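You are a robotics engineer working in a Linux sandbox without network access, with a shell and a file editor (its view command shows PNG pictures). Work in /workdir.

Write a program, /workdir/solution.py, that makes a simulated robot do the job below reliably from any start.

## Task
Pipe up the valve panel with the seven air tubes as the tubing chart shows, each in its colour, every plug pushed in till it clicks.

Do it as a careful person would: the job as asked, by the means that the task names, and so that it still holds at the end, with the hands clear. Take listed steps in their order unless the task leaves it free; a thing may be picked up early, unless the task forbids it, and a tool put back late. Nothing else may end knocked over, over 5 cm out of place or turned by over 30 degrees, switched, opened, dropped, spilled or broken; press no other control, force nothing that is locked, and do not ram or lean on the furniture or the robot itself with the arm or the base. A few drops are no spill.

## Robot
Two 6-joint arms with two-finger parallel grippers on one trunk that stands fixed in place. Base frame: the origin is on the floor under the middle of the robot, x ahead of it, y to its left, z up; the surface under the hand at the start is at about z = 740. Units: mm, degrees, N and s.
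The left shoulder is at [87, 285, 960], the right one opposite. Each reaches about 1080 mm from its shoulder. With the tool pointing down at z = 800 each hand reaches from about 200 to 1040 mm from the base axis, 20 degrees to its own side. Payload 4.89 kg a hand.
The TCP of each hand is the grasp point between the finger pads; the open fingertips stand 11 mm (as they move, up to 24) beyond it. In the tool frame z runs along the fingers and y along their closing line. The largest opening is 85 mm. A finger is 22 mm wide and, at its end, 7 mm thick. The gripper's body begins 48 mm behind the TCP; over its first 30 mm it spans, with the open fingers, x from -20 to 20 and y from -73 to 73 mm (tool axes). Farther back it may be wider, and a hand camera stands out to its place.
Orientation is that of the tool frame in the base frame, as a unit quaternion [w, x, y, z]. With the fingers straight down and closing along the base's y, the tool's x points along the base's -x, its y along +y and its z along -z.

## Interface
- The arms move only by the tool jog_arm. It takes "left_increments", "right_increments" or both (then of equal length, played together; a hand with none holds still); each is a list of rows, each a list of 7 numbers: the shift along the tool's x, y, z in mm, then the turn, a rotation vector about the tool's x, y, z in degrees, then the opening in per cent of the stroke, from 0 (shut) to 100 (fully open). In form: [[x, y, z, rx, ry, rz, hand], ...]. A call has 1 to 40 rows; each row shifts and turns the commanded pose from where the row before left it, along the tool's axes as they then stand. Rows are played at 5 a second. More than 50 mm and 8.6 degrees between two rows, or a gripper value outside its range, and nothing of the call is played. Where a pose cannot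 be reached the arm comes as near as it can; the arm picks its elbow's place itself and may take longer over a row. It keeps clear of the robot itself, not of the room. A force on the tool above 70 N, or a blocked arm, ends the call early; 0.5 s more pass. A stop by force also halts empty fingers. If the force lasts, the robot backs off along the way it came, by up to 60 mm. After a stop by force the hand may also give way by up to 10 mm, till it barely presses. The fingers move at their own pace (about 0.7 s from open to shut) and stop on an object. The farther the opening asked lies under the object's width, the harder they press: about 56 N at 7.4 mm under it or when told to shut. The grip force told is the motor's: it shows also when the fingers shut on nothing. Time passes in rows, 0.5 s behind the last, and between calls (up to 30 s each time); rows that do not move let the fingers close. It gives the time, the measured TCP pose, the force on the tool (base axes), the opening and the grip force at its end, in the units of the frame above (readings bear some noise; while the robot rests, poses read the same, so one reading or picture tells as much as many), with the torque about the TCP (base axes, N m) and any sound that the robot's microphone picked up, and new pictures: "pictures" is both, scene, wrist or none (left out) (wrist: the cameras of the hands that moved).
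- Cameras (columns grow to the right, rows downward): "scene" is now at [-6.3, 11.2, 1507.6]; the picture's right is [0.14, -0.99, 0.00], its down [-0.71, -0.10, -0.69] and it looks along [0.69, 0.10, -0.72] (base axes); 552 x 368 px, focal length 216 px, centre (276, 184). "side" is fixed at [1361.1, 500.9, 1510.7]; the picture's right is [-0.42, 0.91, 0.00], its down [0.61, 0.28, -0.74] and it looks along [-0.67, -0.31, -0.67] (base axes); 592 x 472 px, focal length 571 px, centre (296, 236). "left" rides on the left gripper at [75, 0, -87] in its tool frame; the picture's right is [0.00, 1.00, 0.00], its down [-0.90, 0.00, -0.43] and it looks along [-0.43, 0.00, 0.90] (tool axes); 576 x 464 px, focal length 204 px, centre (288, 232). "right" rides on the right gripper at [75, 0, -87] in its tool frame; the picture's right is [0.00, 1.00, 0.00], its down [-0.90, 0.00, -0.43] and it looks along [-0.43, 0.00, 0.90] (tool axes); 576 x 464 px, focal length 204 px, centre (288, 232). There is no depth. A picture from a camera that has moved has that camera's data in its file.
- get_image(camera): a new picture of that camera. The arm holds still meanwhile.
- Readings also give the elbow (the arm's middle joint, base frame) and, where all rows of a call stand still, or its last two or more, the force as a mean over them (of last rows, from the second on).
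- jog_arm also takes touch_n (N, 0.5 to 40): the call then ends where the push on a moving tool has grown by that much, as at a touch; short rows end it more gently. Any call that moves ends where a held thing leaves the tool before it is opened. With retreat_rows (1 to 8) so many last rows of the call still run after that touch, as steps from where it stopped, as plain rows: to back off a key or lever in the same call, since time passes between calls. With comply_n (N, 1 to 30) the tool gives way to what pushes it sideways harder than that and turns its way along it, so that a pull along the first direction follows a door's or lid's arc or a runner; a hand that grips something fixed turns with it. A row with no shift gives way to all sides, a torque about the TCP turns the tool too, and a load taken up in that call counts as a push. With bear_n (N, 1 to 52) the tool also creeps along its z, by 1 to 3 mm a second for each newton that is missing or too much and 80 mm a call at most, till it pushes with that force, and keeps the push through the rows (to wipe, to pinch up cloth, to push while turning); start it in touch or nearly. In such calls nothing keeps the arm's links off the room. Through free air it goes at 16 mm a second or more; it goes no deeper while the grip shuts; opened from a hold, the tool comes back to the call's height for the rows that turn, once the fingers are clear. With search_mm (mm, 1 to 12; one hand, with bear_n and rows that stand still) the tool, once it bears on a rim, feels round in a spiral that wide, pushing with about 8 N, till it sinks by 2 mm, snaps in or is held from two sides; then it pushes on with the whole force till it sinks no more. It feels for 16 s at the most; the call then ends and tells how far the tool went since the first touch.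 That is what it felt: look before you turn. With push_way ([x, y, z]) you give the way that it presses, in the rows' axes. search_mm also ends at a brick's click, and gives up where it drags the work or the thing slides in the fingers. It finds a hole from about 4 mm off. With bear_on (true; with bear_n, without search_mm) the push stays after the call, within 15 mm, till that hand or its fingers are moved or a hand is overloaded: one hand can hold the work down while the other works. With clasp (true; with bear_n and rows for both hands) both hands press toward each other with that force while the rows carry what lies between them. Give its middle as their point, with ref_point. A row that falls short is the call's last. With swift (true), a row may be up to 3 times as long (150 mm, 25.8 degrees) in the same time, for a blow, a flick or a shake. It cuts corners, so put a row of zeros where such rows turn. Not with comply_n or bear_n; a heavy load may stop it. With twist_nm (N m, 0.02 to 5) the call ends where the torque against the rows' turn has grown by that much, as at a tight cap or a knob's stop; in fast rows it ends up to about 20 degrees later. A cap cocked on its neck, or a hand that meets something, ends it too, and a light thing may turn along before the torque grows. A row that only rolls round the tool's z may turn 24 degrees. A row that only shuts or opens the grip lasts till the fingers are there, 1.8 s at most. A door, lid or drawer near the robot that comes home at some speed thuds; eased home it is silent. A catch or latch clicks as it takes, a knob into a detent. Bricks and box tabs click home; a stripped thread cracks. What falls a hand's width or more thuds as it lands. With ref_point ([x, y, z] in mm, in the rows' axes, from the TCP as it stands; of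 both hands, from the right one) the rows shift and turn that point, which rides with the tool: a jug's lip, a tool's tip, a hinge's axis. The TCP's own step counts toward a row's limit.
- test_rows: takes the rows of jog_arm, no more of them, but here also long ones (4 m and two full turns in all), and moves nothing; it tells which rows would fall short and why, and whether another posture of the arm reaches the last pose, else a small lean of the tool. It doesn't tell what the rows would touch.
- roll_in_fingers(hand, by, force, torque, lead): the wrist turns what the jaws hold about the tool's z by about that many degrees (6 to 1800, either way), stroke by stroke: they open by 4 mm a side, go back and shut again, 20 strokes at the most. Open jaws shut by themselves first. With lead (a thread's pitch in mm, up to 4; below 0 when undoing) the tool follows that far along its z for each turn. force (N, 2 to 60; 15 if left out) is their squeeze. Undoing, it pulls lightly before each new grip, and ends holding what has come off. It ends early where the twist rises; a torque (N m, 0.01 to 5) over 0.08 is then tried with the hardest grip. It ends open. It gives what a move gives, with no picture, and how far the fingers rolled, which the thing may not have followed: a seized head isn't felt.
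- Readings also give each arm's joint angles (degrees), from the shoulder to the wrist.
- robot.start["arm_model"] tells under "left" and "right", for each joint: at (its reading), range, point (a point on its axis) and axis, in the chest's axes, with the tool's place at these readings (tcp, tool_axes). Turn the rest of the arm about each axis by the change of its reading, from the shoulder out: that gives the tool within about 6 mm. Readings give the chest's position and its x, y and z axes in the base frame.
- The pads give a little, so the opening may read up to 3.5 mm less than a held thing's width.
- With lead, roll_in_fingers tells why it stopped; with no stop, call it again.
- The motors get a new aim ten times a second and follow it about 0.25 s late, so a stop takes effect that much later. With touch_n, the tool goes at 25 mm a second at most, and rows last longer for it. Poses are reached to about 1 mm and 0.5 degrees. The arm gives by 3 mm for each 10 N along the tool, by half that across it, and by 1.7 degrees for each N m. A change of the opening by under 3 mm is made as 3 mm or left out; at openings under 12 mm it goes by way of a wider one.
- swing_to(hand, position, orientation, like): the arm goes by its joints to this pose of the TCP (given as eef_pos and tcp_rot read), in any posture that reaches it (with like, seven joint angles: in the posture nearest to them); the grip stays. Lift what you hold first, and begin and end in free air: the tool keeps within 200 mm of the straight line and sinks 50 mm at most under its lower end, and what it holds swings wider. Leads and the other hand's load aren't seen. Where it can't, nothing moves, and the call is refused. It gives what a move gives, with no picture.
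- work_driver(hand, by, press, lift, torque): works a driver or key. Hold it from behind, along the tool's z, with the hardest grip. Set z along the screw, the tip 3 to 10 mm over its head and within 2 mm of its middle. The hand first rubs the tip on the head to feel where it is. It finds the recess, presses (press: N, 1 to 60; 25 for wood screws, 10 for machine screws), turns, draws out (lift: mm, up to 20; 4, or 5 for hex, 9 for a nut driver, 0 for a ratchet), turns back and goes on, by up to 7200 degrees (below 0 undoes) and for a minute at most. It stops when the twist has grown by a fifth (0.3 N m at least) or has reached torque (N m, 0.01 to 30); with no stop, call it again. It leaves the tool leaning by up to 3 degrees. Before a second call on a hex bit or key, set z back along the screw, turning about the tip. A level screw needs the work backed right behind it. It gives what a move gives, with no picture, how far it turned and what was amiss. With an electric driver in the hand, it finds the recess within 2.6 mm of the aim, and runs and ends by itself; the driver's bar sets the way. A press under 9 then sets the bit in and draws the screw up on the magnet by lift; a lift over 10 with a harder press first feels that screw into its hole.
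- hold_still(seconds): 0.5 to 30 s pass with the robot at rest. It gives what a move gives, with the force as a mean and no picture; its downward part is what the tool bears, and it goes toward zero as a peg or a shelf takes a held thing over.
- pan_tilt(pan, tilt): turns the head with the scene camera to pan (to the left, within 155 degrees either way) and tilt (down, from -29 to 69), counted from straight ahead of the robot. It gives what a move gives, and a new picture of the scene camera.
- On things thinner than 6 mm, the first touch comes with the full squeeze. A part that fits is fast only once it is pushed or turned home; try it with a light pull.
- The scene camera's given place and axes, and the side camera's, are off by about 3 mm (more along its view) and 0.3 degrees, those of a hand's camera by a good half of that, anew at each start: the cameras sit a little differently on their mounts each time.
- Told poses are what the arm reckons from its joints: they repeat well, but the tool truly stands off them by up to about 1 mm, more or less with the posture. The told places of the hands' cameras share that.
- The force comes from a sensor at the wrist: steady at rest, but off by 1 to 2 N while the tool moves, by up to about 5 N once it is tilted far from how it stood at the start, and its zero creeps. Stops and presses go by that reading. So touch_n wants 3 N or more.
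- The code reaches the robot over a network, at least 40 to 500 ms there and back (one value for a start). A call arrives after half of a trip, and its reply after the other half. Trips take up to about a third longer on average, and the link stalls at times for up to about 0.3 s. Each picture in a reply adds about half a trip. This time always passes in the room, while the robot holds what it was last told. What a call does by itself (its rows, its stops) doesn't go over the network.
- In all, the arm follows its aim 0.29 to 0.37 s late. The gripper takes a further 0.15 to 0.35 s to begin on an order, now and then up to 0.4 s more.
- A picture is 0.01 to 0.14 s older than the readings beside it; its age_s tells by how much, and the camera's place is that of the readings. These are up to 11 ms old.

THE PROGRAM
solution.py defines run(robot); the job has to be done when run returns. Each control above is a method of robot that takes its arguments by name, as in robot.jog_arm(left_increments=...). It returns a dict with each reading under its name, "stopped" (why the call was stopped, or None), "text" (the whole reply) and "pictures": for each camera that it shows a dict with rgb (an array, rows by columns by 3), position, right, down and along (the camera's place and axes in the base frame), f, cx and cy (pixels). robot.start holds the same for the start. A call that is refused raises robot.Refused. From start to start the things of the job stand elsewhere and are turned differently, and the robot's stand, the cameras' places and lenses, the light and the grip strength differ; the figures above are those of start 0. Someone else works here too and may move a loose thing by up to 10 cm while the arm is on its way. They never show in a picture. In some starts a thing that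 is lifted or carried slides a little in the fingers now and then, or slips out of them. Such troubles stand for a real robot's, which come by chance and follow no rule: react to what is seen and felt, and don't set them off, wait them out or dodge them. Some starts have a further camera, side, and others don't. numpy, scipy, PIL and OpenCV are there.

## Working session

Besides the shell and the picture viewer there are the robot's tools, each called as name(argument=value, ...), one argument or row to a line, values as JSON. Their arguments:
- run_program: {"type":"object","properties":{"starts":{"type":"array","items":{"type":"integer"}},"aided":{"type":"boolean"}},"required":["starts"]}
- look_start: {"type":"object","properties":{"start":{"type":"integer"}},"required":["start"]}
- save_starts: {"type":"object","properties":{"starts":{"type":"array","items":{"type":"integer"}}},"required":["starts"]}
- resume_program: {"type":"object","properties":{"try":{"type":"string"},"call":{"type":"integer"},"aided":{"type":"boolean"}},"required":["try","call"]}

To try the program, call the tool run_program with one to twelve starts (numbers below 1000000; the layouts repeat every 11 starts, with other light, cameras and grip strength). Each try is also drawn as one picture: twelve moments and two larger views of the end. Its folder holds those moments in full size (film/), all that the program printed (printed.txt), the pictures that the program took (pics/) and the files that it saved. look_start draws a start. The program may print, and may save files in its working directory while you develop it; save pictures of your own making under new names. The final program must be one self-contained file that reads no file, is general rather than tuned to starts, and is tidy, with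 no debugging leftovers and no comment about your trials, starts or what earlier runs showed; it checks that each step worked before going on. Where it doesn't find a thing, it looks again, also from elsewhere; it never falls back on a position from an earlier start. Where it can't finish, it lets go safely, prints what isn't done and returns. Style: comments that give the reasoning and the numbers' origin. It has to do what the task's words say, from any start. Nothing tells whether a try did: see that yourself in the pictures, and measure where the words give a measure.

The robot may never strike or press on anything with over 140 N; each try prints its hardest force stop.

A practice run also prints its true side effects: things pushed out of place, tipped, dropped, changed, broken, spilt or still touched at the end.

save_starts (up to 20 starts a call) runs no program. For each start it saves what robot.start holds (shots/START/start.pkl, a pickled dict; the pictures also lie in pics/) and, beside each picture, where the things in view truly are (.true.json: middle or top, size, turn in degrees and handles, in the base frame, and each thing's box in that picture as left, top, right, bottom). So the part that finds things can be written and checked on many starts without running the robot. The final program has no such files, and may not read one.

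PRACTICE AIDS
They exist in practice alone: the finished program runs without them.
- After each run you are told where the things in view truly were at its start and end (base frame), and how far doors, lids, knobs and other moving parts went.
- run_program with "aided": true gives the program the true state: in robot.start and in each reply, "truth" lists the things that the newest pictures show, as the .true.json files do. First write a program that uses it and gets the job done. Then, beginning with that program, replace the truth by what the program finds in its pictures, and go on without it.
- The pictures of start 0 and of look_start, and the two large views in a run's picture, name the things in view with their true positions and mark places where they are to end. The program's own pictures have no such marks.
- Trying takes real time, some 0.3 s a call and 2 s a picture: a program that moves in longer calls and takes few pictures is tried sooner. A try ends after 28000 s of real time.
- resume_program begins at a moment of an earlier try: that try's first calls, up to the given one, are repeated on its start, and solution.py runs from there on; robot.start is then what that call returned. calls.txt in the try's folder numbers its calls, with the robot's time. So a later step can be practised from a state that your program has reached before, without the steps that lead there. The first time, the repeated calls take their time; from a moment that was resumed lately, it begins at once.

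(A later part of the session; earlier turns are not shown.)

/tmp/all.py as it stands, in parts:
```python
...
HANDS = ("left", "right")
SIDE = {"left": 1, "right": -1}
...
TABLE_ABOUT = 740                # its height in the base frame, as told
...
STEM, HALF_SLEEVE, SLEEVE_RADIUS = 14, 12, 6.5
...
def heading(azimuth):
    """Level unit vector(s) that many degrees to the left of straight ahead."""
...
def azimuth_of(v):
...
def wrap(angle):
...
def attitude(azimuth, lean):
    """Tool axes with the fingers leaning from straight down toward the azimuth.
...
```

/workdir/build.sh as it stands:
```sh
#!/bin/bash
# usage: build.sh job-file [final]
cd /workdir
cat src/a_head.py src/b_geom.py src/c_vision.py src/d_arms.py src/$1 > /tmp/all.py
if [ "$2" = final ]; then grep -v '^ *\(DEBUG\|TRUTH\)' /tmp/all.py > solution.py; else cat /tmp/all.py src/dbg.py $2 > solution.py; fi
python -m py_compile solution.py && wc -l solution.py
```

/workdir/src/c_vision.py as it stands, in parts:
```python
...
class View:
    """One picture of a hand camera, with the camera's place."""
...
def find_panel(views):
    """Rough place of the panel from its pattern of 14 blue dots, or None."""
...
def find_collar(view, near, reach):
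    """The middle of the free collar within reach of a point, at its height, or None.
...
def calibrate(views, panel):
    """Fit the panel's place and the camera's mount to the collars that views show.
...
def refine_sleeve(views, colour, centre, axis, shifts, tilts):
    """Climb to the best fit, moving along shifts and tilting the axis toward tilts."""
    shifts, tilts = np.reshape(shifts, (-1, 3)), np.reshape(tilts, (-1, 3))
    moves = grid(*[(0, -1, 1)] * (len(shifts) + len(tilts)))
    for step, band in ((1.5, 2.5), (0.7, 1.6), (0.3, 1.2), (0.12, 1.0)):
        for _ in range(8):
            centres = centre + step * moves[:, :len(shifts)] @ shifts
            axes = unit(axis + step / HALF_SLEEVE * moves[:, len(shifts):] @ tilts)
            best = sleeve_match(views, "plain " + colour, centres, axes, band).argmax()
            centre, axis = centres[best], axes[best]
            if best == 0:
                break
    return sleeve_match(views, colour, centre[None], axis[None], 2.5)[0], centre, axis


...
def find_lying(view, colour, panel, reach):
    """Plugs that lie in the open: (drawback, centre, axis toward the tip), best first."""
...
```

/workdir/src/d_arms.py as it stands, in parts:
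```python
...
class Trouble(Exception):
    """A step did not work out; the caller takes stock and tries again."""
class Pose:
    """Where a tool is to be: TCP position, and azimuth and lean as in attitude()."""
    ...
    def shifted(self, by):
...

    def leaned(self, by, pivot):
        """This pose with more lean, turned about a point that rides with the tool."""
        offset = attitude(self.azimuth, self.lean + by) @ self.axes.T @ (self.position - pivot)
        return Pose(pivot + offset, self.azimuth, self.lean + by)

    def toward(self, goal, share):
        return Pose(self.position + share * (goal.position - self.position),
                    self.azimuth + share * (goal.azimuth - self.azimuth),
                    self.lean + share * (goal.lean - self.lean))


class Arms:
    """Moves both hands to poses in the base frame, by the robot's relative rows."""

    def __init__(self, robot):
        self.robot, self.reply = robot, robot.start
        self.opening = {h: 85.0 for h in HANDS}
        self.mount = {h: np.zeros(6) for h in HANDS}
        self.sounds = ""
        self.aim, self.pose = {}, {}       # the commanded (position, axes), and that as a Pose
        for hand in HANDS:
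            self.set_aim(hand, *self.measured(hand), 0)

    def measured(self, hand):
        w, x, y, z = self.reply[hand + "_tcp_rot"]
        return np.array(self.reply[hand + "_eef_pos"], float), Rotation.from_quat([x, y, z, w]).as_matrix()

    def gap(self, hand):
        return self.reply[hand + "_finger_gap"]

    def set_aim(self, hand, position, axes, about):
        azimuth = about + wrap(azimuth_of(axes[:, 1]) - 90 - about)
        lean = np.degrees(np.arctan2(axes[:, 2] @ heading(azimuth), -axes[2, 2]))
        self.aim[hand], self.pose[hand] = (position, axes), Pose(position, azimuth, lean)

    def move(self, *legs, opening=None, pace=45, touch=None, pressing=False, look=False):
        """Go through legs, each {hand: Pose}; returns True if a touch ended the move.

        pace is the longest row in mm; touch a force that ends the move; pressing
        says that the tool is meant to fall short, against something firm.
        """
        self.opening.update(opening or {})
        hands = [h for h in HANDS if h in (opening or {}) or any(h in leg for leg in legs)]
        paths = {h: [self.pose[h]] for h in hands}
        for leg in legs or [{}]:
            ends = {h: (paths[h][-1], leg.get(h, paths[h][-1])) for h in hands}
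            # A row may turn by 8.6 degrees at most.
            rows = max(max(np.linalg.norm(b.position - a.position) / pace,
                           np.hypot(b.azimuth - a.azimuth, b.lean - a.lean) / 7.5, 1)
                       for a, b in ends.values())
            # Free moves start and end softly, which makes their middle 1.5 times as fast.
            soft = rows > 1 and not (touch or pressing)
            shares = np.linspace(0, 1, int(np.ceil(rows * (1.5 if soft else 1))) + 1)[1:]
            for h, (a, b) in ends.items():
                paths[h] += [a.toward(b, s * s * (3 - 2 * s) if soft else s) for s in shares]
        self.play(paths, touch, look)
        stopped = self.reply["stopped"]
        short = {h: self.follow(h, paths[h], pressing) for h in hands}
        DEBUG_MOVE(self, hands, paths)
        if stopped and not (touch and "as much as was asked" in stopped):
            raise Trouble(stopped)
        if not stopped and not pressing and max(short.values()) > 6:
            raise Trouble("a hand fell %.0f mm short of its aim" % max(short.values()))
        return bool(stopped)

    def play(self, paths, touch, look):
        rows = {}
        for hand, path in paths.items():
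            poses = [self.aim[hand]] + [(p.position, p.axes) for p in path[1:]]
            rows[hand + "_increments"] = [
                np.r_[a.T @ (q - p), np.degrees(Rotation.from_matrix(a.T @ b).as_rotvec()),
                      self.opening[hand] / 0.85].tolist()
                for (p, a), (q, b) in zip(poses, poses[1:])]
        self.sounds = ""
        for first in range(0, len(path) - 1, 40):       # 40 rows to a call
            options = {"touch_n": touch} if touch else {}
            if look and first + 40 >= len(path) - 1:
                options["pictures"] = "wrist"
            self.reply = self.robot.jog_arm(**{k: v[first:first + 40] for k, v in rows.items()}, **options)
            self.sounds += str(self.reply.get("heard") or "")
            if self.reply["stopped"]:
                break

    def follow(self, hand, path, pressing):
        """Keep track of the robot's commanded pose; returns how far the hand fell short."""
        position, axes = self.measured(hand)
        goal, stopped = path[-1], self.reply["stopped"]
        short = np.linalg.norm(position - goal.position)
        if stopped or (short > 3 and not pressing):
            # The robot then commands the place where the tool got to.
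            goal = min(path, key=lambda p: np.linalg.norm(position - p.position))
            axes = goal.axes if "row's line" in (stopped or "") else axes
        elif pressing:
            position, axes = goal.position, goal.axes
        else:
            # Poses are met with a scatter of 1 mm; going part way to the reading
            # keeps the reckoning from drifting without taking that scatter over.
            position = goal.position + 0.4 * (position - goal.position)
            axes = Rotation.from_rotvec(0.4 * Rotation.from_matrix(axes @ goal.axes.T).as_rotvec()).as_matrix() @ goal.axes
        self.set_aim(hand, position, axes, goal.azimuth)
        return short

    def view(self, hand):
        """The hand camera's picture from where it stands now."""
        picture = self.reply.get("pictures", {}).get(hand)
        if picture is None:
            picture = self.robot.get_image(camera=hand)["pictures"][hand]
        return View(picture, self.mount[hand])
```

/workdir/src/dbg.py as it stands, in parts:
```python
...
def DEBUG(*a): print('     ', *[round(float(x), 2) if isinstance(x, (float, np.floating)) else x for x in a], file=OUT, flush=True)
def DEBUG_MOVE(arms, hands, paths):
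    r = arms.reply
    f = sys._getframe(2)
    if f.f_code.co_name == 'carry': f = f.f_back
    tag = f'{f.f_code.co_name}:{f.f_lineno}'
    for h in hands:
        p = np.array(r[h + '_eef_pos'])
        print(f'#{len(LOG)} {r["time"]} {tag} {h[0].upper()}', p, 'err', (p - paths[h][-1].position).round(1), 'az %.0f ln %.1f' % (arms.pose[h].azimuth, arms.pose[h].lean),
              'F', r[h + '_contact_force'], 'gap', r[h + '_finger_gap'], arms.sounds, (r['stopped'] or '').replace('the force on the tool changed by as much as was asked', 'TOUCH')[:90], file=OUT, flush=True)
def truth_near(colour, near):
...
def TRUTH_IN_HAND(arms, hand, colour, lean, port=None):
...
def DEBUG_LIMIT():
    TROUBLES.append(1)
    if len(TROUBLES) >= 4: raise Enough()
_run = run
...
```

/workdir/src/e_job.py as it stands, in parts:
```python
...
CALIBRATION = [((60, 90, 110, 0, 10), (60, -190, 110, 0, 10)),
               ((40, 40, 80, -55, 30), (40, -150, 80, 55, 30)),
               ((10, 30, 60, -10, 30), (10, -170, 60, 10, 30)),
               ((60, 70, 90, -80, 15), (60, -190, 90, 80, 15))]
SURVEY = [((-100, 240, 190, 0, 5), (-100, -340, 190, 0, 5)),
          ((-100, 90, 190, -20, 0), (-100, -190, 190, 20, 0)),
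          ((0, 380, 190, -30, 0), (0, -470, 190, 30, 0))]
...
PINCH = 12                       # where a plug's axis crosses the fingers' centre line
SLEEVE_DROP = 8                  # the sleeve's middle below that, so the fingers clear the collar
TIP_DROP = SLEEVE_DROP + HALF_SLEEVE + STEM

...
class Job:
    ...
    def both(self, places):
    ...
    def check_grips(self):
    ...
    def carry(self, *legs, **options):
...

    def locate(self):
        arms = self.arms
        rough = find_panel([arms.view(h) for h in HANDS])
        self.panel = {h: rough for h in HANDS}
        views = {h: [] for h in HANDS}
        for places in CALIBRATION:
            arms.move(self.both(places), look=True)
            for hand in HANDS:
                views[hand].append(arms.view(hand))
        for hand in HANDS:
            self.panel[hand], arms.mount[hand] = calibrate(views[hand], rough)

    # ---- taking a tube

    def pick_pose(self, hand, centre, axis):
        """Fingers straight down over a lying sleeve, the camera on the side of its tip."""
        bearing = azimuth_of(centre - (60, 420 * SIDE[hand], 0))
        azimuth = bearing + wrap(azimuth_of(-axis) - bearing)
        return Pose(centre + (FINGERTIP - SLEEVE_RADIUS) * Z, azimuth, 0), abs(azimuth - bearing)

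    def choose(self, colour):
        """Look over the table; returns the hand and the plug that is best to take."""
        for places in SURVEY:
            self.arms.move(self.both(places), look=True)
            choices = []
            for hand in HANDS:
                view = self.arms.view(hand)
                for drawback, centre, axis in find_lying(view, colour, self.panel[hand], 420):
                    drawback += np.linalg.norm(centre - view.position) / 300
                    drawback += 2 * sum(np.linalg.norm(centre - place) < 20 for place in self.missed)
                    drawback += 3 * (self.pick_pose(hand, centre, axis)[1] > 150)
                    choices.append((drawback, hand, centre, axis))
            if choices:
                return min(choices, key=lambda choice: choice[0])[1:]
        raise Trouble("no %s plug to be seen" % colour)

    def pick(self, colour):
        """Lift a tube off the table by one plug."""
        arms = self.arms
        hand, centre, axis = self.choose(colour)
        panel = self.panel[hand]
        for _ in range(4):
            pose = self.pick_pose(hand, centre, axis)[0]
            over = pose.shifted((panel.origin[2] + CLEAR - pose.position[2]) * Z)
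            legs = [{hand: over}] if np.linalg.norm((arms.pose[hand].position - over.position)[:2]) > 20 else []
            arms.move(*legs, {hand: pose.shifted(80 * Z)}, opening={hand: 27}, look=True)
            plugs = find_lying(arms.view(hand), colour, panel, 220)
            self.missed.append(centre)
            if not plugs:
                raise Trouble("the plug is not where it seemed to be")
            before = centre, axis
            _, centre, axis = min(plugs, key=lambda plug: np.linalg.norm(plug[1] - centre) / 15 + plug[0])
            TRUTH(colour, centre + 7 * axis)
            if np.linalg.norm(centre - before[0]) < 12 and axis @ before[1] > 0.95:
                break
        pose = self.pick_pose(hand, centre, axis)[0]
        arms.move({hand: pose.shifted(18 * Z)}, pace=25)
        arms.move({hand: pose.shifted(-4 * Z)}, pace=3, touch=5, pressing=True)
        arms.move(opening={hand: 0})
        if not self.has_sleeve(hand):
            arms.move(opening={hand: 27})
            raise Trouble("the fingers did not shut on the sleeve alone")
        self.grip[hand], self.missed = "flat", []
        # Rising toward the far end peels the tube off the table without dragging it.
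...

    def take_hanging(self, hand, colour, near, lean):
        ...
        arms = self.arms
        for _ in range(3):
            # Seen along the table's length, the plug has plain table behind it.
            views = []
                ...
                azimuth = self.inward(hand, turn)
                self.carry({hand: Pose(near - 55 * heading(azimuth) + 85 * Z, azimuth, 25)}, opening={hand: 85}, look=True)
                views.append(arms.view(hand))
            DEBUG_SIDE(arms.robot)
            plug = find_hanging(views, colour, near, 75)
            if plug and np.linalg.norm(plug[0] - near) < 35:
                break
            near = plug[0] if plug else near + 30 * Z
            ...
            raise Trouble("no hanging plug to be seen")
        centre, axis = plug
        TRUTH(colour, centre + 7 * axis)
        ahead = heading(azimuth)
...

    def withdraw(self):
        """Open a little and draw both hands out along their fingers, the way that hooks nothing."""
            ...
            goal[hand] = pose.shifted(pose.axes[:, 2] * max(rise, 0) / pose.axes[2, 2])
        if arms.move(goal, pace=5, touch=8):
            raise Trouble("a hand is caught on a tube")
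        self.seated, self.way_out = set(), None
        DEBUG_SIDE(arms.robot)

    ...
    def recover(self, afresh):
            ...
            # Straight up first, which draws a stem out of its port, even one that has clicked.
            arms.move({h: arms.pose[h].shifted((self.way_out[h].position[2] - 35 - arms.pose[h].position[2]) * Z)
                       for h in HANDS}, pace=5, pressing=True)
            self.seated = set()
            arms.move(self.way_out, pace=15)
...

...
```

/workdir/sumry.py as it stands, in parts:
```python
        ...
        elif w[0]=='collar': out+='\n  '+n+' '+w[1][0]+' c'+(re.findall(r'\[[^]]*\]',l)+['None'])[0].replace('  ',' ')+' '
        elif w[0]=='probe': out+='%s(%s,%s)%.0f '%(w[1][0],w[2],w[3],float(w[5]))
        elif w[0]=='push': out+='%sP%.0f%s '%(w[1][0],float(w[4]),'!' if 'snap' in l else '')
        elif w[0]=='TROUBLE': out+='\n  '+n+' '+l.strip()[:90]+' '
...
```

View /workdir/v/a.png

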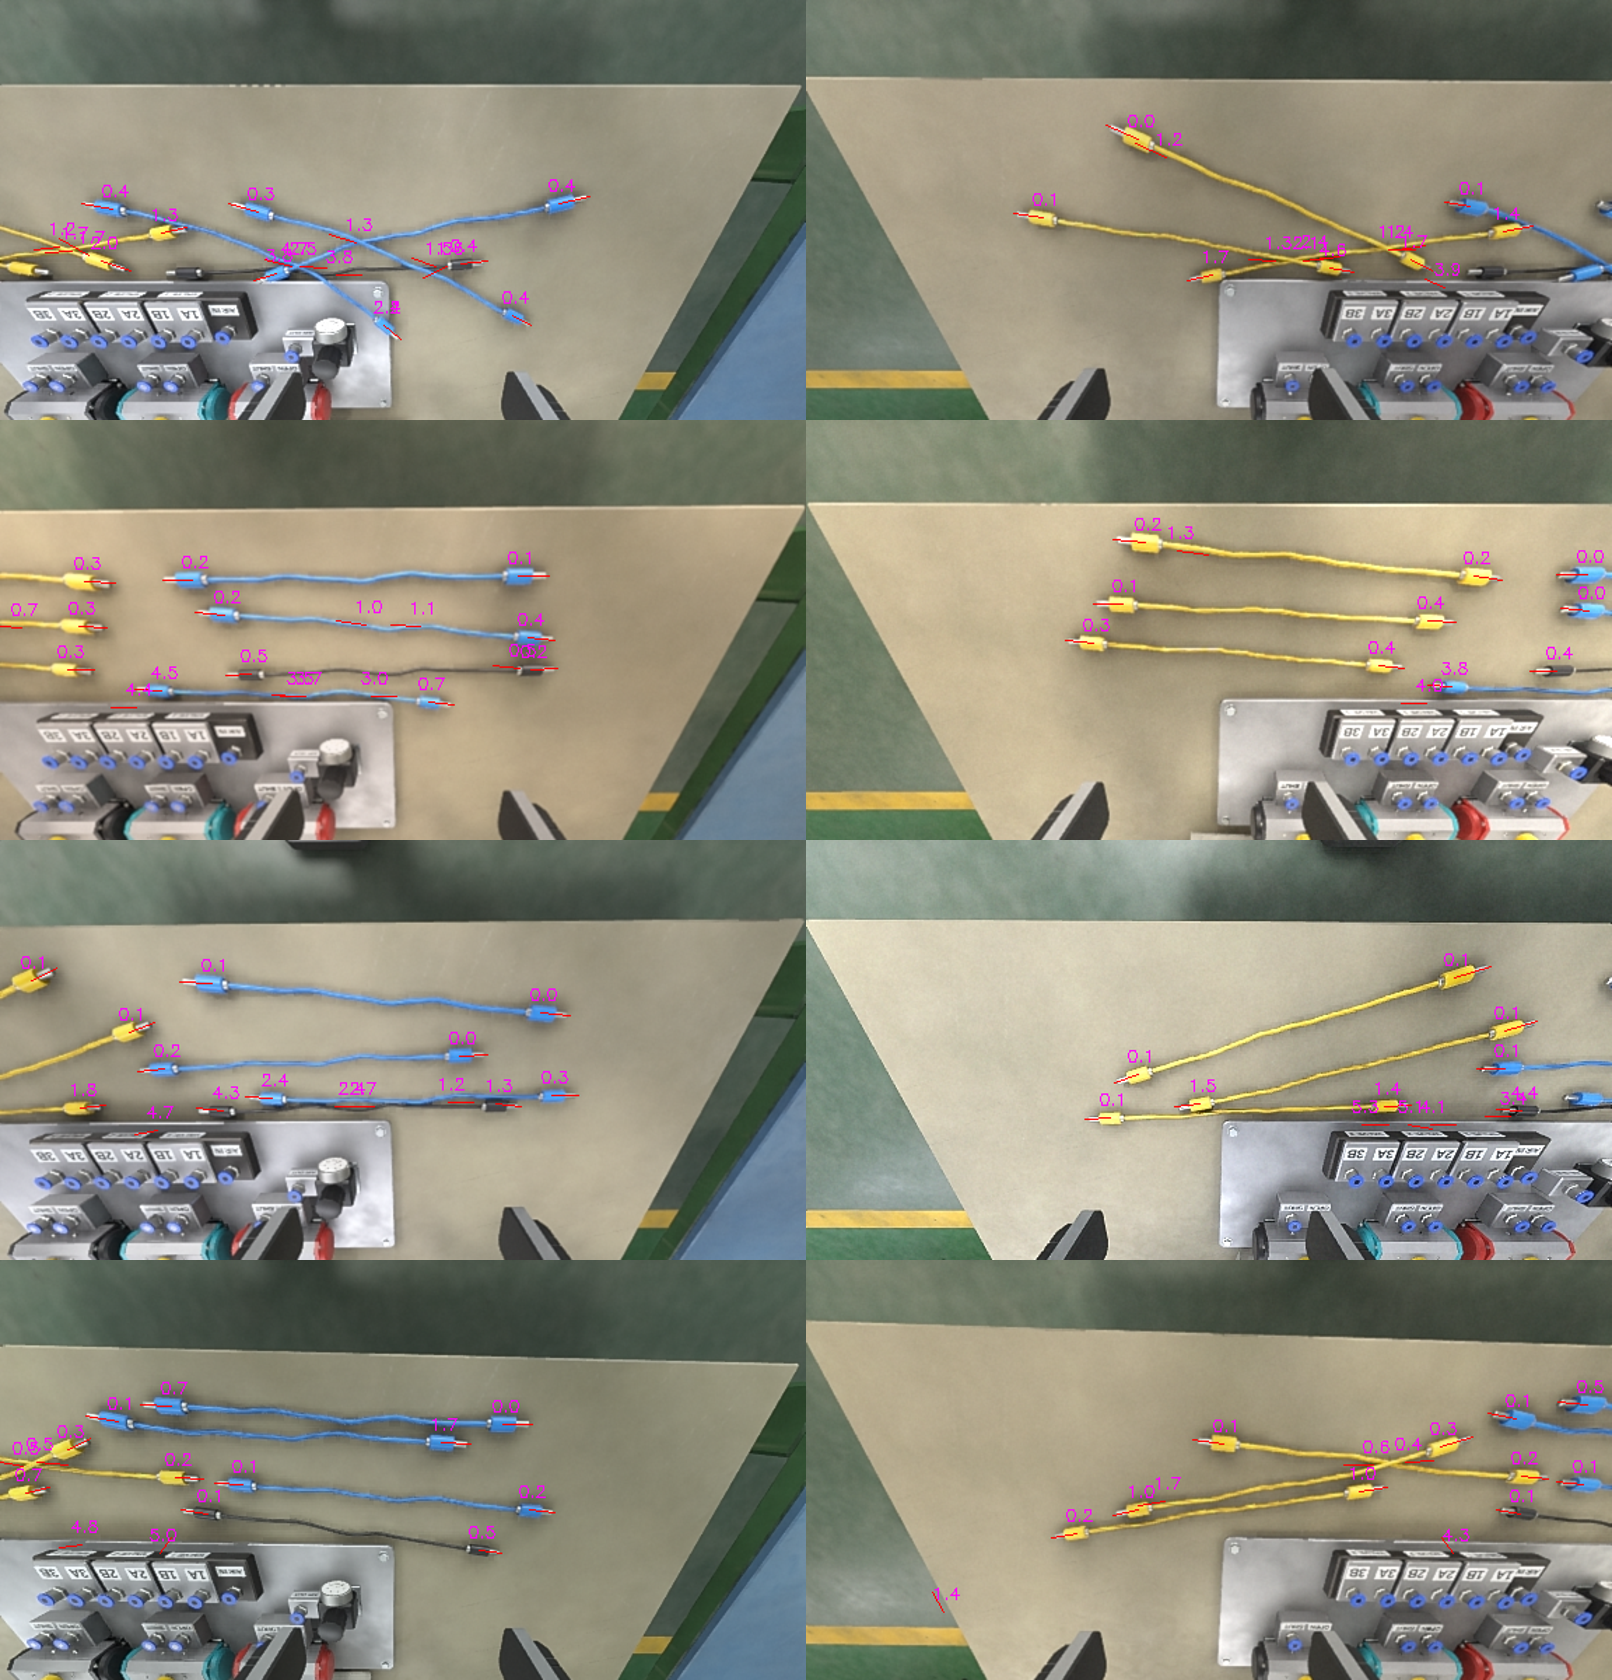

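```bash
cd /workdir && cp -r src src_v1 && python - <<'EOF'
s=open('src/d_arms.py').read()
a=s.index('    def leaned(self'); b=s.index('    def toward(self')
s=s[:a]+s[b:]
a=s.index('class Arms:')
s=s[:a]+'''class Arms:
    """Moves both hands to poses in the base frame, by the robot's relative rows."""

    def __init__(self, robot):
        self.robot, self.reply = robot, robot.start
        self.opening = {h: 85.0 for h in HANDS}
        self.mount = {h: np.zeros(6) for h in HANDS}
        self.sounds = ""                   # all that was heard so far
        self.aim, self.pose = {}, {}       # the commanded (position, axes), and that as a Pose
        for hand in HANDS:
            self.set_aim(hand, *self.measured(hand), 0)

    def measured(self, hand):
        w, x, y, z = self.reply[hand + "_tcp_rot"]
        return np.array(self.reply[hand + "_eef_pos"], float), Rotation.from_quat([x, y, z, w]).as_matrix()

    def height(self, hand):
        return self.reply[hand + "_eef_pos"][2]

    def gap(self, hand):
        return self.reply[hand + "_finger_gap"]

    def strained(self, hand):
        """Whether the hand pushes or pulls; the sensor's zero may be off by 5 N."""
        return np.linalg.norm(self.reply[hand + "_contact_force"]) > 8

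    def set_aim(self, hand, position, axes, about):
        azimuth = about + wrap(azimuth_of(axes[:, 1]) - 90 - about)
        lean = np.degrees(np.arctan2(axes[:, 2] @ heading(azimuth), -axes[2, 2]))
        self.aim[hand], self.pose[hand] = (position, axes), Pose(position, azimuth, lean)

    def jog(self, rows, **options):
        try:
            self.reply = self.robot.jog_arm(**{h + "_increments": rows[h] for h in rows}, **options)
        except self.robot.Refused as refusal:
            raise Trouble("a move was refused: %s" % refusal) from None
        self.sounds += str(self.reply.get("heard") or "")

    def move(self, *legs, opening=None, pace=45, touch=None, look=False, again=True):
        """Go through legs, each {hand: Pose}; returns True if a touch ended the move.

        pace is the longest row in mm, touch a force that ends the move.
        """
        self.opening.update(opening or {})
        hands = [h for h in HANDS if h in (opening or {}) or any(h in leg for leg in legs)]
        paths = {h: [self.pose[h]] for h in hands}
        for leg in legs or [{}]:
            ends = {h: (paths[h][-1], leg.get(h, paths[h][-1])) for h in hands}
            # A row may turn by 8.6 degrees at most.
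            rows = max(max(np.linalg.norm(b.position - a.position) / pace,
                           np.hypot(b.azimuth - a.azimuth, b.lean - a.lean) / 7.5, 1)
                       for a, b in ends.values())
            # Free moves start and end softly, which makes their middle 1.5 times as fast.
            soft = rows > 1 and not touch
            shares = np.linspace(0, 1, int(np.ceil(rows * (1.5 if soft else 1))) + 1)[1:]
            for h, (a, b) in ends.items():
                paths[h] += [a.toward(b, s * s * (3 - 2 * s) if soft else s) for s in shares]
        self.play(paths, touch, look)
        stopped = self.reply["stopped"]
        short = max([self.follow(h, paths[h]) for h in hands])
        DEBUG_MOVE(self, hands, paths)
        if stopped and not (touch and "as much as was asked" in stopped):
            raise Trouble(stopped)
        if not stopped and short > 3 and again:
            # Rows go by the tool's axes: a degree's error in them is 5 mm after 300.
            return self.move({h: paths[h][-1] for h in hands}, pace=pace, touch=touch, look=look, again=False)
        if not stopped and short > 6:
            raise Trouble("a hand fell %.0f mm short of its aim" % short)
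        return bool(stopped)

    def play(self, paths, touch, look):
        rows = {}
        for hand, path in paths.items():
            poses = [self.aim[hand]] + [(p.position, p.axes) for p in path[1:]]
            rows[hand] = [np.r_[a.T @ (q - p), np.degrees(Rotation.from_matrix(a.T @ b).as_rotvec()),
                                self.opening[hand] / 0.85].tolist()
                          for (p, a), (q, b) in zip(poses, poses[1:])]
        for first in range(0, len(path) - 1, 40):       # 40 rows to a call
            options = {"touch_n": touch} if touch else {}
            if look and first + 40 >= len(path) - 1:
                options["pictures"] = "wrist"
            self.jog({h: rows[h][first:first + 40] for h in rows}, **options)
            if self.reply["stopped"]:
                break

    def follow(self, hand, path):
        """Keep track of the robot's commanded pose; returns how far a free hand fell short."""
        position, axes = self.measured(hand)
        goal = path[-1]
        short = np.linalg.norm(position - goal.position)
        if self.reply["stopped"]:
            # The robot now commands the place where the tool got to.
            goal = min(path, key=lambda p: np.linalg.norm(position - p.position))
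        elif self.strained(hand):
            # The arm is springy, and its command stands while the tool is held back.
            position, axes, short = goal.position, goal.axes, 0
        elif short < 3:
            # Poses are met with a scatter of 1 mm; going part way to the reading
            # keeps the reckoning from drifting without taking that scatter over.
            position = goal.position + 0.4 * (position - goal.position)
            axes = Rotation.from_rotvec(0.4 * Rotation.from_matrix(axes @ goal.axes.T).as_rotvec()).as_matrix() @ goal.axes
        self.set_aim(hand, position, axes, goal.azimuth)
        return short

    def bear(self, hand, force, rows, **options):
        """Push straight down with a force; returns True if something clicked home."""
        heard = len(self.sounds)
        self.jog({hand: [[0] * 6 + [self.opening[hand] / 0.85]] * rows}, bear_n=force,
                 push_way=(self.aim[hand][1].T @ -Z).tolist(), **options)
        self.set_aim(hand, *self.measured(hand), self.pose[hand].azimuth)
        DEBUG_MOVE(self, [hand], {hand: [self.pose[hand]]})
        return "snap" in self.sounds[heard:]

    def view(self, hand):
        """The hand camera's picture from where it stands now."""
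        picture = self.reply.get("pictures", {}).get(hand)
        if picture is None:
            picture = self.robot.get_image(camera=hand)["pictures"][hand]
        return View(picture, self.mount[hand])
'''
open('src/d_arms.py','w').write(s)

s=open('src/e_job.py').read()
s=s.replace('''SLEEVE_DROP = 8                  # the sleeve's middle below that, so the fingers clear the collar
''','''SLEEVE_DROP = 9                  # the sleeve's middle below that; the fingers clear the collar by 7 mm
''')
a=s.index('    def locate(self):'); b=s.index('    # ---- taking a tube')
s=s[:a]+'''    def locate(self):
        """Find the panel, and with it how each camera sits on its hand."""
        arms = self.arms
        for attempt, aside in enumerate((None, 130, 330)):
            if aside:
                arms.move({h: Pose((620, SIDE[h] * aside, TABLE_ABOUT + 290), 0, 12) for h in HANDS}, look=True)
            rough = find_panel([arms.view(h) for h in HANDS])
            if rough is None:
                continue
            self.panel = {h: rough for h in HANDS}
            views = {h: [] for h in HANDS}
            for places in CALIBRATION:
                # Another try looks from a little farther back, where the light falls otherwise.
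                arms.move({h: pose.shifted(-15 * attempt * X) for h, pose in self.both(places).items()}, look=True)
                for hand in HANDS:
                    views[hand].append(arms.view(hand))
            fits = {h: calibrate(views[h], rough) for h in HANDS}
            if all(fits.values()):
                for hand in HANDS:
                    self.panel[hand], arms.mount[hand] = fits[hand]
                return
        raise Trouble("the panel's ports are not to be seen")

'''+s[b:]
a=s.index('    def choose(self'); b=s.index('    def pick(self, colour')
s=s[:a]+'''    def choose(self, colour):
        """Look over the table; returns the hand and the plug that is best to take."""
        choices = []
        for places in SURVEY:
            self.arms.move(self.both(places), look=True)
            for hand in HANDS:
                view = self.arms.view(hand)
                for drawback, centre, axis in find_lying(view, colour, self.panel[hand], 420):
                    drawback += np.linalg.norm(centre - view.position) / 300
                    drawback += 2 * sum(np.linalg.norm(centre - place) < 20 for place in self.missed)
                    drawback += 3 * (self.pick_pose(hand, centre, axis)[1] > 150)
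                    choices.append((drawback, hand, centre, axis))
            # A plug in the open, 400 mm from the camera, comes to less than this.
            if any(choice[0] < 2.2 for choice in choices):
                break
        if not choices:
            raise Trouble("no %s plug is to be seen" % colour)
        return min(choices, key=lambda choice: choice[0])[1:]

'''+s[b:]
s=s.replace('''opening={hand: 27}, look=True)''','''opening={hand: 21}, look=True)''').replace('''arms.move(opening={hand: 27})''','''arms.move(opening={hand: 21})''')
s=s.replace('''pace=3, touch=5, pressing=True)''','''pace=3, touch=5)''')
s=s.replace('''        for _ in range(3):
            # Seen along''','''        for height in (85, 65, 100, 75):
            # Seen along''')
s=s.replace('''near - 55 * heading(azimuth) + 85 * Z''','''near - 55 * heading(azimuth) + height * Z''')
s=s.replace('''            if plug and np.linalg.norm(plug[0] - near) < 35:
                break''','''            # The views disagree where a like colour lies behind; another height shifts that aside.
            if plug and np.linalg.norm(plug[0] - near) < 35 and plug[2] < 3:
                break''')
s=s.replace('''        centre, axis = plug
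''','''        centre, axis, _ = plug
''')
a=s.index('        for hand in HANDS:\n            port = self.panel[hand].port(ends[hand][0])'); b=s.index('    def withdraw(self)')
s=s[:a]+'''        for hand in HANDS:
            port = self.panel[hand].port(ends[hand][0])
            collar = find_collar(arms.view(hand), port, 4)
            DEBUG("collar", hand, None if collar is None else (collar - port) @ attitude(home[hand].azimuth, 0))
            TRUTH_IN_HAND(arms, hand, colour, ends[hand][2], port)
            if collar is not None:
                home[hand] = home[hand].shifted(collar - port)
        # Both holes are found before either plug is pushed, so the tube is seldom half
        # fitted. The deeper stem is pushed first: it may stand beside its collar.
        seekers = {h: self.holes(h, home[h]) for h in HANDS}
        found = {h: next(seekers[h], False) for h in HANDS}
        for hand in sorted(HANDS, key=lambda h: (found[h], arms.height(h) - home[h].position[2])):
            while found[hand] and not self.push(hand, home[hand]):
                found[hand] = next(seekers[hand], False)
            if not found[hand]:
                self.grip[hand] = "askew"
                raise Trouble("the plug does not go into " + ends[hand][0])

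    def bear(self, hand, force, rows, **options):
        """Bear down on a plug, and note it if it clicks home."""
        if self.arms.bear(hand, force, rows, **options):
            self.seated.add(hand)
        self.check_grips()

    def holes(self, hand, home):
        """Feel round the port; yields each time that the stem seems to stand in its mouth."""
        arms = self.arms
        # The search finds a hole from 4 mm off. The jaws centre a plug sideways,
        # so a larger error can only lie along the fingers' plane.
        for ahead in (0, 6, -6):
            now = arms.pose[hand]
            self.carry({hand: now.shifted((home.position[2] + 7 - now.position[2]) * Z)},
                       {hand: home.shifted(ahead * heading(home.azimuth) + 7 * Z)}, pace=10)
            self.bear(hand, 11, 2, search_mm=6)
            depth = home.position[2] - arms.height(hand)
            sunk = -arms.reply.get("the %s tool went since the first touch" % hand, (0, 0, 0))[2]
            DEBUG("probe", hand, ahead, "depth", depth, "sunk", sunk)
            # This light push takes a stem 4 to 8 mm in; beside the collar it drops 10 or more.
            if hand in self.seated or (depth < 12 and (depth > 3.5 or sunk > 2)):
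                yield True

    def push(self, hand, home):
        """Push a plug home from the mouth of its hole; True if it clicked."""
        arms = self.arms
        for _ in range(3):
            # Side loads jam the stem, so the hand gives way to them. The force is
            # raised in steps, as from 40 N on the sleeve creeps through the fingers.
            for force in (34, 43, 52):
                self.bear(hand, force, 9, comply_n=2)
                depth = home.position[2] - arms.height(hand)
                DEBUG("push", hand, force, "depth", depth, "snap" * (hand in self.seated))
                if hand in self.seated:
                    break
            # Deeper than this, the fingertips may rest on the collar and take the push.
            if hand in self.seated and depth < STEM + 6:
                return True
            # A stem that is most of the way in holds against a light pull, and can be gripped anew.
            pose = arms.pose[hand]
            self.carry({hand: pose.shifted(8 * Z)}, pace=4)
            if arms.height(hand) > pose.position[2] + 4 and hand not in self.seated:
                return False
            arms.move({hand: pose})
            arms.move(opening={hand: 21})
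            arms.move({hand: pose.shifted((depth - STEM + (0 if hand in self.seated else 4)) * Z)})
            self.carry(opening={hand: 0})
        return hand in self.seated

'''+s[b:]
s=s.replace('''        if arms.move(goal, pace=5, touch=8):
            raise Trouble("a hand is caught on a tube")
''','''        # A tube that brushes a finger slides off it at a pull far below what holds a plug.
        if all(arms.move(goal, pace=5, touch=8) for _ in range(3)):
            raise Trouble("a hand is caught on a tube")
''')
s=s.replace('''            arms.move({h: arms.pose[h].shifted((self.way_out[h].position[2] - 35 - arms.pose[h].position[2]) * Z)
                       for h in HANDS}, pace=5, pressing=True)
''','''            for _ in range(8):
                low = [h for h in HANDS if arms.height(h) < self.way_out[h].position[2] - 38]
                if low:
                    arms.move({h: arms.pose[h].shifted(8 * Z) for h in low}, pace=4)
''')
open('src/e_job.py','w').write(s)

s=open('src/dbg.py').read()
s=s.replace("if f.f_code.co_name == 'carry': f = f.f_back","while f.f_code.co_name in ('carry', 'move', 'bear', '<genexpr>'): f = f.f_back")
s=s.replace("arms.sounds, (r","r.get('heard') or '', (r")
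s=s.replace(">= 4: raise Enough",">= 8: raise Enough")
open('src/dbg.py','w').write(s)
s=open('sumry.py').read()
s=s.replace("""'%s(%s,%s)%.0f '%(w[1][0],w[2],w[3],float(w[5]))""","""'%s(%s)%.0f/%.0f '%(w[1][0],w[2],float(w[4]),float(w[6]))""")
s=s.replace("""'%sP%.0f%s '%(w[1][0],float(w[4]),""","""'%s%s:%.0f%s '%(w[1][0].upper(),w[2],float(w[4]),""")
open('sumry.py','w').write(s)
EOF
./build.sh e_job.py
```

```text
975 solution.py
```

run_program(
  starts=[1,6,9,0,3,5],
  aided=true,
)

```text
start 1: the program ran to its end; ended at 842 s after 302 calls; force stops 2, the hardest at 76 N; side effects: none; picture: runs/022_start1/film.png
truly, at the start (base frame, mm): black air tube middle [673.0, 137.0, 743.0]; black tube plug middle [673.0, 304.0, 746.0], turned -93.0 degrees; black tube plug middle [673.0, -30.0, 746.0], turned -24.0 degrees; blue air tube middle [640.0, 191.0, 743.0]; blue tube plug middle [648.0, 358.0, 746.0], turned -156.0 degrees; blue tube plug middle [632.0, 24.0, 746.0], turned -16.0 degrees; yellow air tube middle [674.0, -300.0, 743.0]; yellow tube plug middle [631.0, -139.0, 746.0], turned 5.0 degrees; yellow tube plug middle [723.0, -460.0, 746.0], turned -155.0 degrees; blue air tube middle [587.0, 164.0, 743.0]; blue tube plug middle [590.0, 331.0, 746.0], turned -154.0 degrees; blue tube plug middle [584.0, -3.0, 746.0], turned -15.0 degrees; yellow air tube middle [595.0, -214.0, 743.0]; yellow tube plug middle [626.0, -50.0, 746.0], turned -24.0 degrees; yellow tube plug middle [564.0, -378.0, 746.0], turned -179.0 degrees; blue air tube middle [553.0, 196.0, 743.0]
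truly, at the end (base frame, mm): black air tube middle [772.0, 63.0, 881.0]; black tube plug middle [762.0, 109.0, 798.0], turned -106.0 degrees; black tube plug middle [738.0, 32.0, 794.0], turned -119.0 degrees; blue air tube middle [797.0, 37.0, 882.0]; blue tube plug middle [808.0, 92.0, 800.0], turned -81.0 degrees; blue tube plug middle [738.0, -4.0, 802.0], turned -121.0 degrees; yellow air tube middle [794.0, -15.0, 876.0]; yellow tube plug middle [738.0, -37.0, 802.0], turned 20.0 degrees; yellow tube plug middle [808.0, 58.0, 800.0], turned 56.0 degrees; blue air tube middle [795.0, -103.0, 884.0]; blue tube plug middle [808.0, -53.0, 800.0], turned -86.0 degrees; blue tube plug middle [738.0, -139.0, 802.0], turned -116.0 degrees; yellow air tube middle [804.0, -148.0, 875.0]; yellow tube plug middle [808.0, -87.0, 800.0], turned -121.0 degrees; yellow tube plug middle [738.0, -173.0, 802.0], turned -147.0 degrees; blue air tube middle [776.0, -136.0, 887.0]
yellow tube to TEAL SHUT: stopped in row 1 (left hand): the force on the tool passed its limit at 70 N (the readings are from after the stop); the commanded pose is now the measured one
blue tube to 2A: stopped in row 1 (left hand): the force on the tool passed its limit at 76 N (the readings are from after the stop); the commanded pose is now the measured one
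yellow tube to 2B: stopped in row 1 (right hand): the held thing left the tool; the commanded pose is now the measured one
done

start 6: the program ran to its end; ended at 801 s after 312 calls; force stops 3, the hardest at 117 N; side effects: none; picture: runs/022_start6/film.png
truly, at the start (base frame, mm): black air tube middle [776.0, 264.0, 743.0]; black tube plug middle [780.0, 431.0, 746.0], turned -94.0 degrees; black tube plug middle [773.0, 97.0, 746.0], turned -25.0 degrees; blue air tube middle [733.0, 297.0, 743.0]; blue tube plug middle [738.0, 464.0, 746.0], turned -155.0 degrees; blue tube plug middle [728.0, 130.0, 746.0], turned -15.0 degrees; yellow air tube middle [755.0, -222.0, 743.0]; yellow tube plug middle [728.0, -57.0, 746.0], turned 6.0 degrees; yellow tube plug middle [781.0, -387.0, 746.0], turned -174.0 degrees; blue air tube middle [688.0, 327.0, 743.0]; blue tube plug middle [698.0, 494.0, 746.0], turned -157.0 degrees; blue tube plug middle [678.0, 161.0, 746.0], turned -17.0 degrees; yellow air tube middle [761.0, -162.0, 744.0]; yellow tube plug middle [759.0, 5.0, 746.0], turned 1.0 degrees; yellow tube plug middle [733.0, -324.0, 746.0], turned 162.0 degrees; blue air tube middle [644.0, 261.0, 743.0]
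truly, at the end (base frame, mm): black air tube middle [874.0, 162.0, 880.0]; black tube plug middle [862.0, 209.0, 798.0], turned -108.0 degrees; black tube plug middle [838.0, 132.0, 794.0], turned -118.0 degrees; blue air tube middle [898.0, 137.0, 881.0]; blue tube plug middle [908.0, 192.0, 800.0], turned -83.0 degrees; blue tube plug middle [838.0, 97.0, 802.0], turned -121.0 degrees; yellow air tube middle [894.0, 85.0, 875.0]; yellow tube plug middle [838.0, 63.0, 802.0], turned 18.0 degrees; yellow tube plug middle [908.0, 158.0, 800.0], turned 59.0 degrees; blue air tube middle [888.0, -23.0, 882.0]; blue tube plug middle [838.0, 29.0, 802.0], turned -33.0 degrees; blue tube plug middle [908.0, -99.0, 800.0], turned -62.0 degrees; yellow air tube middle [915.0, -56.0, 845.0]; yellow tube plug middle [908.0, 13.0, 800.0], turned -78.0 degrees; yellow tube plug middle [838.0, -73.0, 802.0], turned 169.0 degrees; blue air tube middle [901.0, -5.0, 879.0]
yellow tube to TEAL SHUT: stopped in row 1 (right hand): the force on the tool passed its limit at 70 N (the readings are from after the stop); the commanded pose is now the measured one
blue tube to 2A: stopped in row 1 (left hand): the force on the tool passed its limit at 117 N (the readings are from after the stop); the commanded pose is now the measured one
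blue tube to RED OPEN: stopped in row 1 (left hand): the force on the tool passed its limit at 70 N (the readings are from after the stop); the commanded pose is now the measured one
done

start 9: the program ran to its end; ended at 608 s after 253 calls; force stops 7, the hardest at 77 N; side effects: air red actuator is still touched; air line yellow c b is still touched; picture: runs/022_start9/film.png
truly, at the start (base frame, mm): black air tube middle [752.0, 309.0, 743.0]; black tube plug middle [750.0, 476.0, 746.0], turned -33.0 degrees; black tube plug middle [774.0, 144.0, 746.0], turned -93.0 degrees; blue air tube middle [721.0, 223.0, 747.0]; blue tube plug middle [814.0, 358.0, 746.0], turned 137.0 degrees; blue tube plug middle [680.0, 65.0, 746.0], turned -4.0 degrees; yellow air tube middle [756.0, -201.0, 745.0]; yellow tube plug middle [736.0, -35.0, 746.0], turned -18.0 degrees; yellow tube plug middle [757.0, -366.0, 746.0], turned -170.0 degrees; blue air tube middle [712.0, 219.0, 743.0]; blue tube plug middle [690.0, 384.0, 746.0], turned -60.0 degrees; blue tube plug middle [741.0, 54.0, 746.0], turned -16.0 degrees; yellow air tube middle [732.0, -193.0, 743.0]; yellow tube plug middle [778.0, -34.0, 746.0], turned -12.0 degrees; yellow tube plug middle [696.0, -355.0, 746.0], turned -176.0 degrees; blue air tube middle [658.0, 340.0, 743.0]
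truly, at the end (base frame, mm): black air tube middle [752.0, 309.0, 743.0]; black tube plug middle [774.0, 144.0, 746.0], turned -93.0 degrees; blue air tube middle [732.0, 217.0, 744.0]; blue tube plug middle [684.0, 58.0, 747.0], turned -12.0 degrees; yellow air tube middle [899.0, 92.0, 894.0]; yellow tube plug middle [908.0, 158.0, 800.0], turned -110.0 degrees; yellow tube plug middle [836.0, 63.0, 838.0], turned -162.0 degrees; blue air tube middle [892.0, -2.0, 885.0]; blue tube plug middle [908.0, 46.0, 800.0], turned -84.0 degrees; blue tube plug middle [838.0, -39.0, 802.0], turned -114.0 degrees; yellow air tube middle [880.0, -70.0, 886.0]; yellow tube plug middle [838.0, -5.0, 802.0], turned -60.0 degrees; yellow tube plug middle [908.0, -132.0, 800.0], turned -103.0 degrees; blue air tube middle [872.0, -37.0, 887.0]; blue tube plug middle [838.0, 29.0, 802.0], turned -34.0 degrees; blue tube plug middle [908.0, -99.0, 800.0], turned -57.0 degrees
yellow tube to 2B: stopped in row 1 (right hand): the force on the tool passed its limit at 73 N (the readings are from after the stop); the commanded pose is now the measured one
yellow tube to RED SHUT: the plug slipped from the left hand
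yellow tube to RED SHUT: stopped in row 3 (left hand): the force on the tool passed its limit at 73 N (the readings are from after the stop); the commanded pose is now the measured one
yellow tube to RED SHUT: stopped in row 3 (left hand): the force on the tool passed its limit at 75 N (the readings are from after the stop); the commanded pose is now the measured one
yellow tube to RED SHUT: stopped in row 3 (left hand): the force on the tool passed its limit at 76 N (the readings are from after the stop); the commanded pose is now the measured one
yellow tube to RED SHUT: stopped in row 3 (left hand): the force on the tool passed its limit at 75 N (the readings are from after the stop); the commanded pose is now the measured one
yellow tube to RED SHUT: stopped in row 3 (left hand): the force on the tool passed its limit at 76 N (the readings are from after the stop); the commanded pose is now the measured one
yellow tube to RED SHUT: stopped in row 3 (left hand): the force on the tool passed its limit at 77 N (the readings are from after the stop); the commanded pose is now the measured one
enough

start 0: the program ran to its end; ended at 799 s after 323 calls; force stops 4, the hardest at 106 N; side effects: none; picture: runs/022_start0/film.png
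truly, at the start (base frame, mm): black air tube middle [722.0, 300.0, 743.0]; black tube plug middle [713.0, 467.0, 746.0], turned 160.0 degrees; black tube plug middle [724.0, 133.0, 746.0], turned -57.0 degrees; blue air tube middle [711.0, 389.0, 746.0]; blue tube plug middle [785.0, 539.0, 746.0], turned 154.0 degrees; blue tube plug middle [654.0, 233.0, 746.0], turned -16.0 degrees; yellow air tube middle [703.0, -27.0, 743.0]; yellow tube plug middle [676.0, 138.0, 747.0], turned -175.0 degrees; yellow tube plug middle [731.0, -192.0, 746.0], turned 10.0 degrees; blue air tube middle [681.0, 399.0, 744.0]; blue tube plug middle [647.0, 563.0, 746.0], turned 3.0 degrees; blue tube plug middle [726.0, 239.0, 750.0], turned -57.0 degrees; yellow air tube middle [692.0, -207.0, 743.0]; yellow tube plug middle [720.0, -42.0, 746.0], turned -101.0 degrees; yellow tube plug middle [665.0, -372.0, 746.0], turned -162.0 degrees; blue air tube middle [707.0, 235.0, 747.0]
truly, at the end (base frame, mm): black air tube middle [822.0, 213.0, 881.0]; black tube plug middle [812.0, 259.0, 798.0], turned -109.0 degrees; black tube plug middle [788.0, 181.0, 794.0], turned -116.0 degrees; blue air tube middle [840.0, 22.0, 883.0]; blue tube plug middle [858.0, -48.0, 800.0], turned 80.0 degrees; blue tube plug middle [788.0, 79.0, 802.0], turned -176.0 degrees; yellow air tube middle [847.0, 153.0, 882.0]; yellow tube plug middle [858.0, 208.0, 800.0], turned -84.0 degrees; yellow tube plug middle [788.0, 113.0, 802.0], turned -121.0 degrees; blue air tube middle [850.0, 186.0, 880.0]; blue tube plug middle [858.0, 242.0, 800.0], turned -62.0 degrees; blue tube plug middle [788.0, 147.0, 802.0], turned -143.0 degrees; yellow air tube middle [844.0, -16.0, 880.0]; yellow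 tube plug middle [788.0, 45.0, 802.0], turned -67.0 degrees; yellow tube plug middle [858.0, -82.0, 800.0], turned -102.0 degrees; blue air tube middle [853.0, 23.0, 865.0]
yellow tube to TEAL SHUT: stopped in row 1 (right hand): the force on the tool passed its limit at 80 N (the readings are from after the stop); the commanded pose is now the measured one
blue tube to TEAL OPEN: a hand fell 123 mm short of its aim
blue tube to 2A: stopped in row 1 (right hand): the force on the tool passed its limit at 70 N (the readings are from after the stop); the commanded pose is now the measured one
yellow tube to 2B: stopped in row 1 (left hand): the force on the tool passed its limit at 106 N (the readings are from after the stop); the commanded pose is now the measured one
yellow tube to RED SHUT: a hand is caught on a tube
black tube to AIR OUT: stopped in row 1 (right hand): the force on the tool passed its limit at 70 N (the readings are from after the stop); the commanded pose is now the measured one
done

start 3: the program ran to its end; ended at 1144 s after 360 calls; force stops 2, the hardest at 70 N; side effects: none; picture: runs/022_start3/film.png
truly, at the start (base frame, mm): black air tube middle [719.0, 320.0, 743.0]; black tube plug middle [740.0, 485.0, 746.0], turned -100.0 degrees; black tube plug middle [699.0, 154.0, 746.0], turned -31.0 degrees; blue air tube middle [678.0, 369.0, 743.0]; blue tube plug middle [689.0, 536.0, 746.0], turned -157.0 degrees; blue tube plug middle [667.0, 202.0, 746.0], turned -18.0 degrees; yellow air tube middle [706.0, -190.0, 743.0]; yellow tube plug middle [678.0, -25.0, 746.0], turned -3.0 degrees; yellow tube plug middle [734.0, -354.0, 746.0], turned -159.0 degrees; blue air tube middle [618.0, 262.0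, 743.0]; blue tube plug middle [622.0, 429.0, 746.0], turned 171.0 degrees; blue tube plug middle [607.0, 96.0, 746.0], turned 166.0 degrees; yellow air tube middle [649.0, -21.0, 743.0]; yellow tube plug middle [661.0, 145.0, 746.0], turned -116.0 degrees; yellow tube plug middle [635.0, -188.0, 746.0], turned -172.0 degrees; blue air tube middle [601.0, 321.0, 743.0]
truly, at the end (base frame, mm): black air tube middle [824.0, 213.0, 880.0]; black tube plug middle [812.0, 259.0, 798.0], turned -105.0 degrees; black tube plug middle [788.0, 182.0, 794.0], turned -120.0 degrees; blue air tube middle [847.0, 187.0, 882.0]; blue tube plug middle [788.0, 147.0, 802.0], turned 60.0 degrees; blue tube plug middle [858.0, 242.0, 800.0], turned 95.0 degrees; yellow air tube middle [831.0, -22.0, 885.0]; yellow tube plug middle [788.0, 45.0, 802.0], turned -57.0 degrees; yellow tube plug middle [858.0, -82.0, 800.0], turned -102.0 degrees; blue air tube middle [822.0, 14.0, 887.0]; blue tube plug middle [788.0, 79.0, 802.0], turned -30.0 degrees; blue tube plug middle [858.0, -48.0, 800.0], turned -58.0 degrees; yellow air tube middle [853.0, 2.0, 877.0]; yellow tube plug middle [858.0, 63.0, 800.0], turned -120.0 degrees; yellow tube plug middle [788.0, -23.0, 802.0], turned -149.0 degrees; blue air tube middle [851.0, 43.0, 879.0]
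blue tube to TEAL OPEN: the plug does not go into TEAL OPEN
blue tube to TEAL OPEN: stopped in row 1 (left hand): the force on the tool passed its limit at 70 N (the readings are from after the stop); the commanded pose is now the measured one
yellow tube to 2B: the plug slipped from the right hand
yellow tube to 2B: stopped in row 5 (right hand): the held thing left the tool; the commanded pose is now the measured one
yellow tube to RED SHUT: stopped in row 1 (right hand): the force on the tool passed its limit at 70 N (the readings are from after the stop); the commanded pose is now the measured one
done

start 5: the program ran to its end; ended at 904 s after 339 calls; force stops 3, the hardest at 197 N; side effects: none; picture: runs/022_start5/film.png
truly, at the start (base frame, mm): black air tube middle [753.0, 18.0, 745.0]; black tube plug middle [757.0, 185.0, 746.0], turned 2.0 degrees; black tube plug middle [738.0, -148.0, 746.0], turned 177.0 degrees; blue air tube middle [766.0, 157.0, 744.0]; blue tube plug middle [759.0, 323.0, 746.0], turned 0.0 degrees; blue tube plug middle [765.0, -10.0, 746.0], turned 177.0 degrees; yellow air tube middle [693.0, -336.0, 745.0]; yellow tube plug middle [723.0, -177.0, 746.0], turned -26.0 degrees; yellow tube plug middle [735.0, -491.0, 746.0], turned -145.0 degrees; blue air tube middle [748.0, 80.0, 743.0]; blue tube plug middle [792.0, 241.0, 746.0], turned -43.0 degrees; blue tube plug middle [705.0, -81.0, 746.0], turned -47.0 degrees; yellow air tube middle [761.0, -375.0, 744.0]; yellow tube plug middle [734.0, -211.0, 746.0], turned -160.0 degrees; yellow tube plug middle [785.0, -540.0, 746.0], turned 6.0 degrees; blue air tube middle [690.0, 185.0, 743.0]
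truly, at the end (base frame, mm): black air tube middle [849.0, 11.0, 886.0]; black tube plug middle [862.0, 59.0, 798.0], turned -144.0 degrees; black tube plug middle [838.0, -18.0, 794.0], turned -159.0 degrees; blue air tube middle [888.0, -174.0, 883.0]; blue tube plug middle [838.0, -121.0, 802.0], turned -10.0 degrees; blue tube plug middle [908.0, -248.0, 800.0], turned -86.0 degrees; yellow air tube middle [916.0, -204.0, 846.0]; yellow tube plug middle [908.0, -137.0, 800.0], turned -57.0 degrees; yellow tube plug middle [838.0, -223.0, 802.0], turned 146.0 degrees; blue air tube middle [898.0, -13.0, 881.0]; blue tube plug middle [908.0, 42.0, 800.0], turned -86.0 degrees; blue tube plug middle [838.0, -53.0, 802.0], turned -119.0 degrees; yellow air tube middle [895.0, -215.0, 880.0]; yellow tube plug middle [908.0, -282.0, 800.0], turned 77.0 degrees; yellow tube plug middle [838.0, -155.0, 802.0], turned 115.0 degrees; blue air tube middle [900.0, -154.0, 881.0]
yellow tube to TEAL SHUT: no hanging plug to be seen
yellow tube to TEAL SHUT: stopped in row 1 (left hand): the force on the tool passed its limit at 70 N (the readings are from after the stop); the commanded pose is now the measured one
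yellow tube to RED SHUT: stopped in row 1 (left hand): the force on the tool passed its limit at 197 N (the readings are from after the stop); the commanded pose is now the measured one
blue tube to RED OPEN: stopped in row 1 (right hand): the force on the tool passed its limit at 160 N (the readings are from after the stop); the commanded pose is now the measured one
black tube to AIR OUT: the plug is not where it seemed to be
black tube to AIR OUT: the plug is not where it seemed to be
black tube to AIR OUT: the plug is not where it seemed to be
black tube to AIR OUT: a hand is caught on a tube
enough
```

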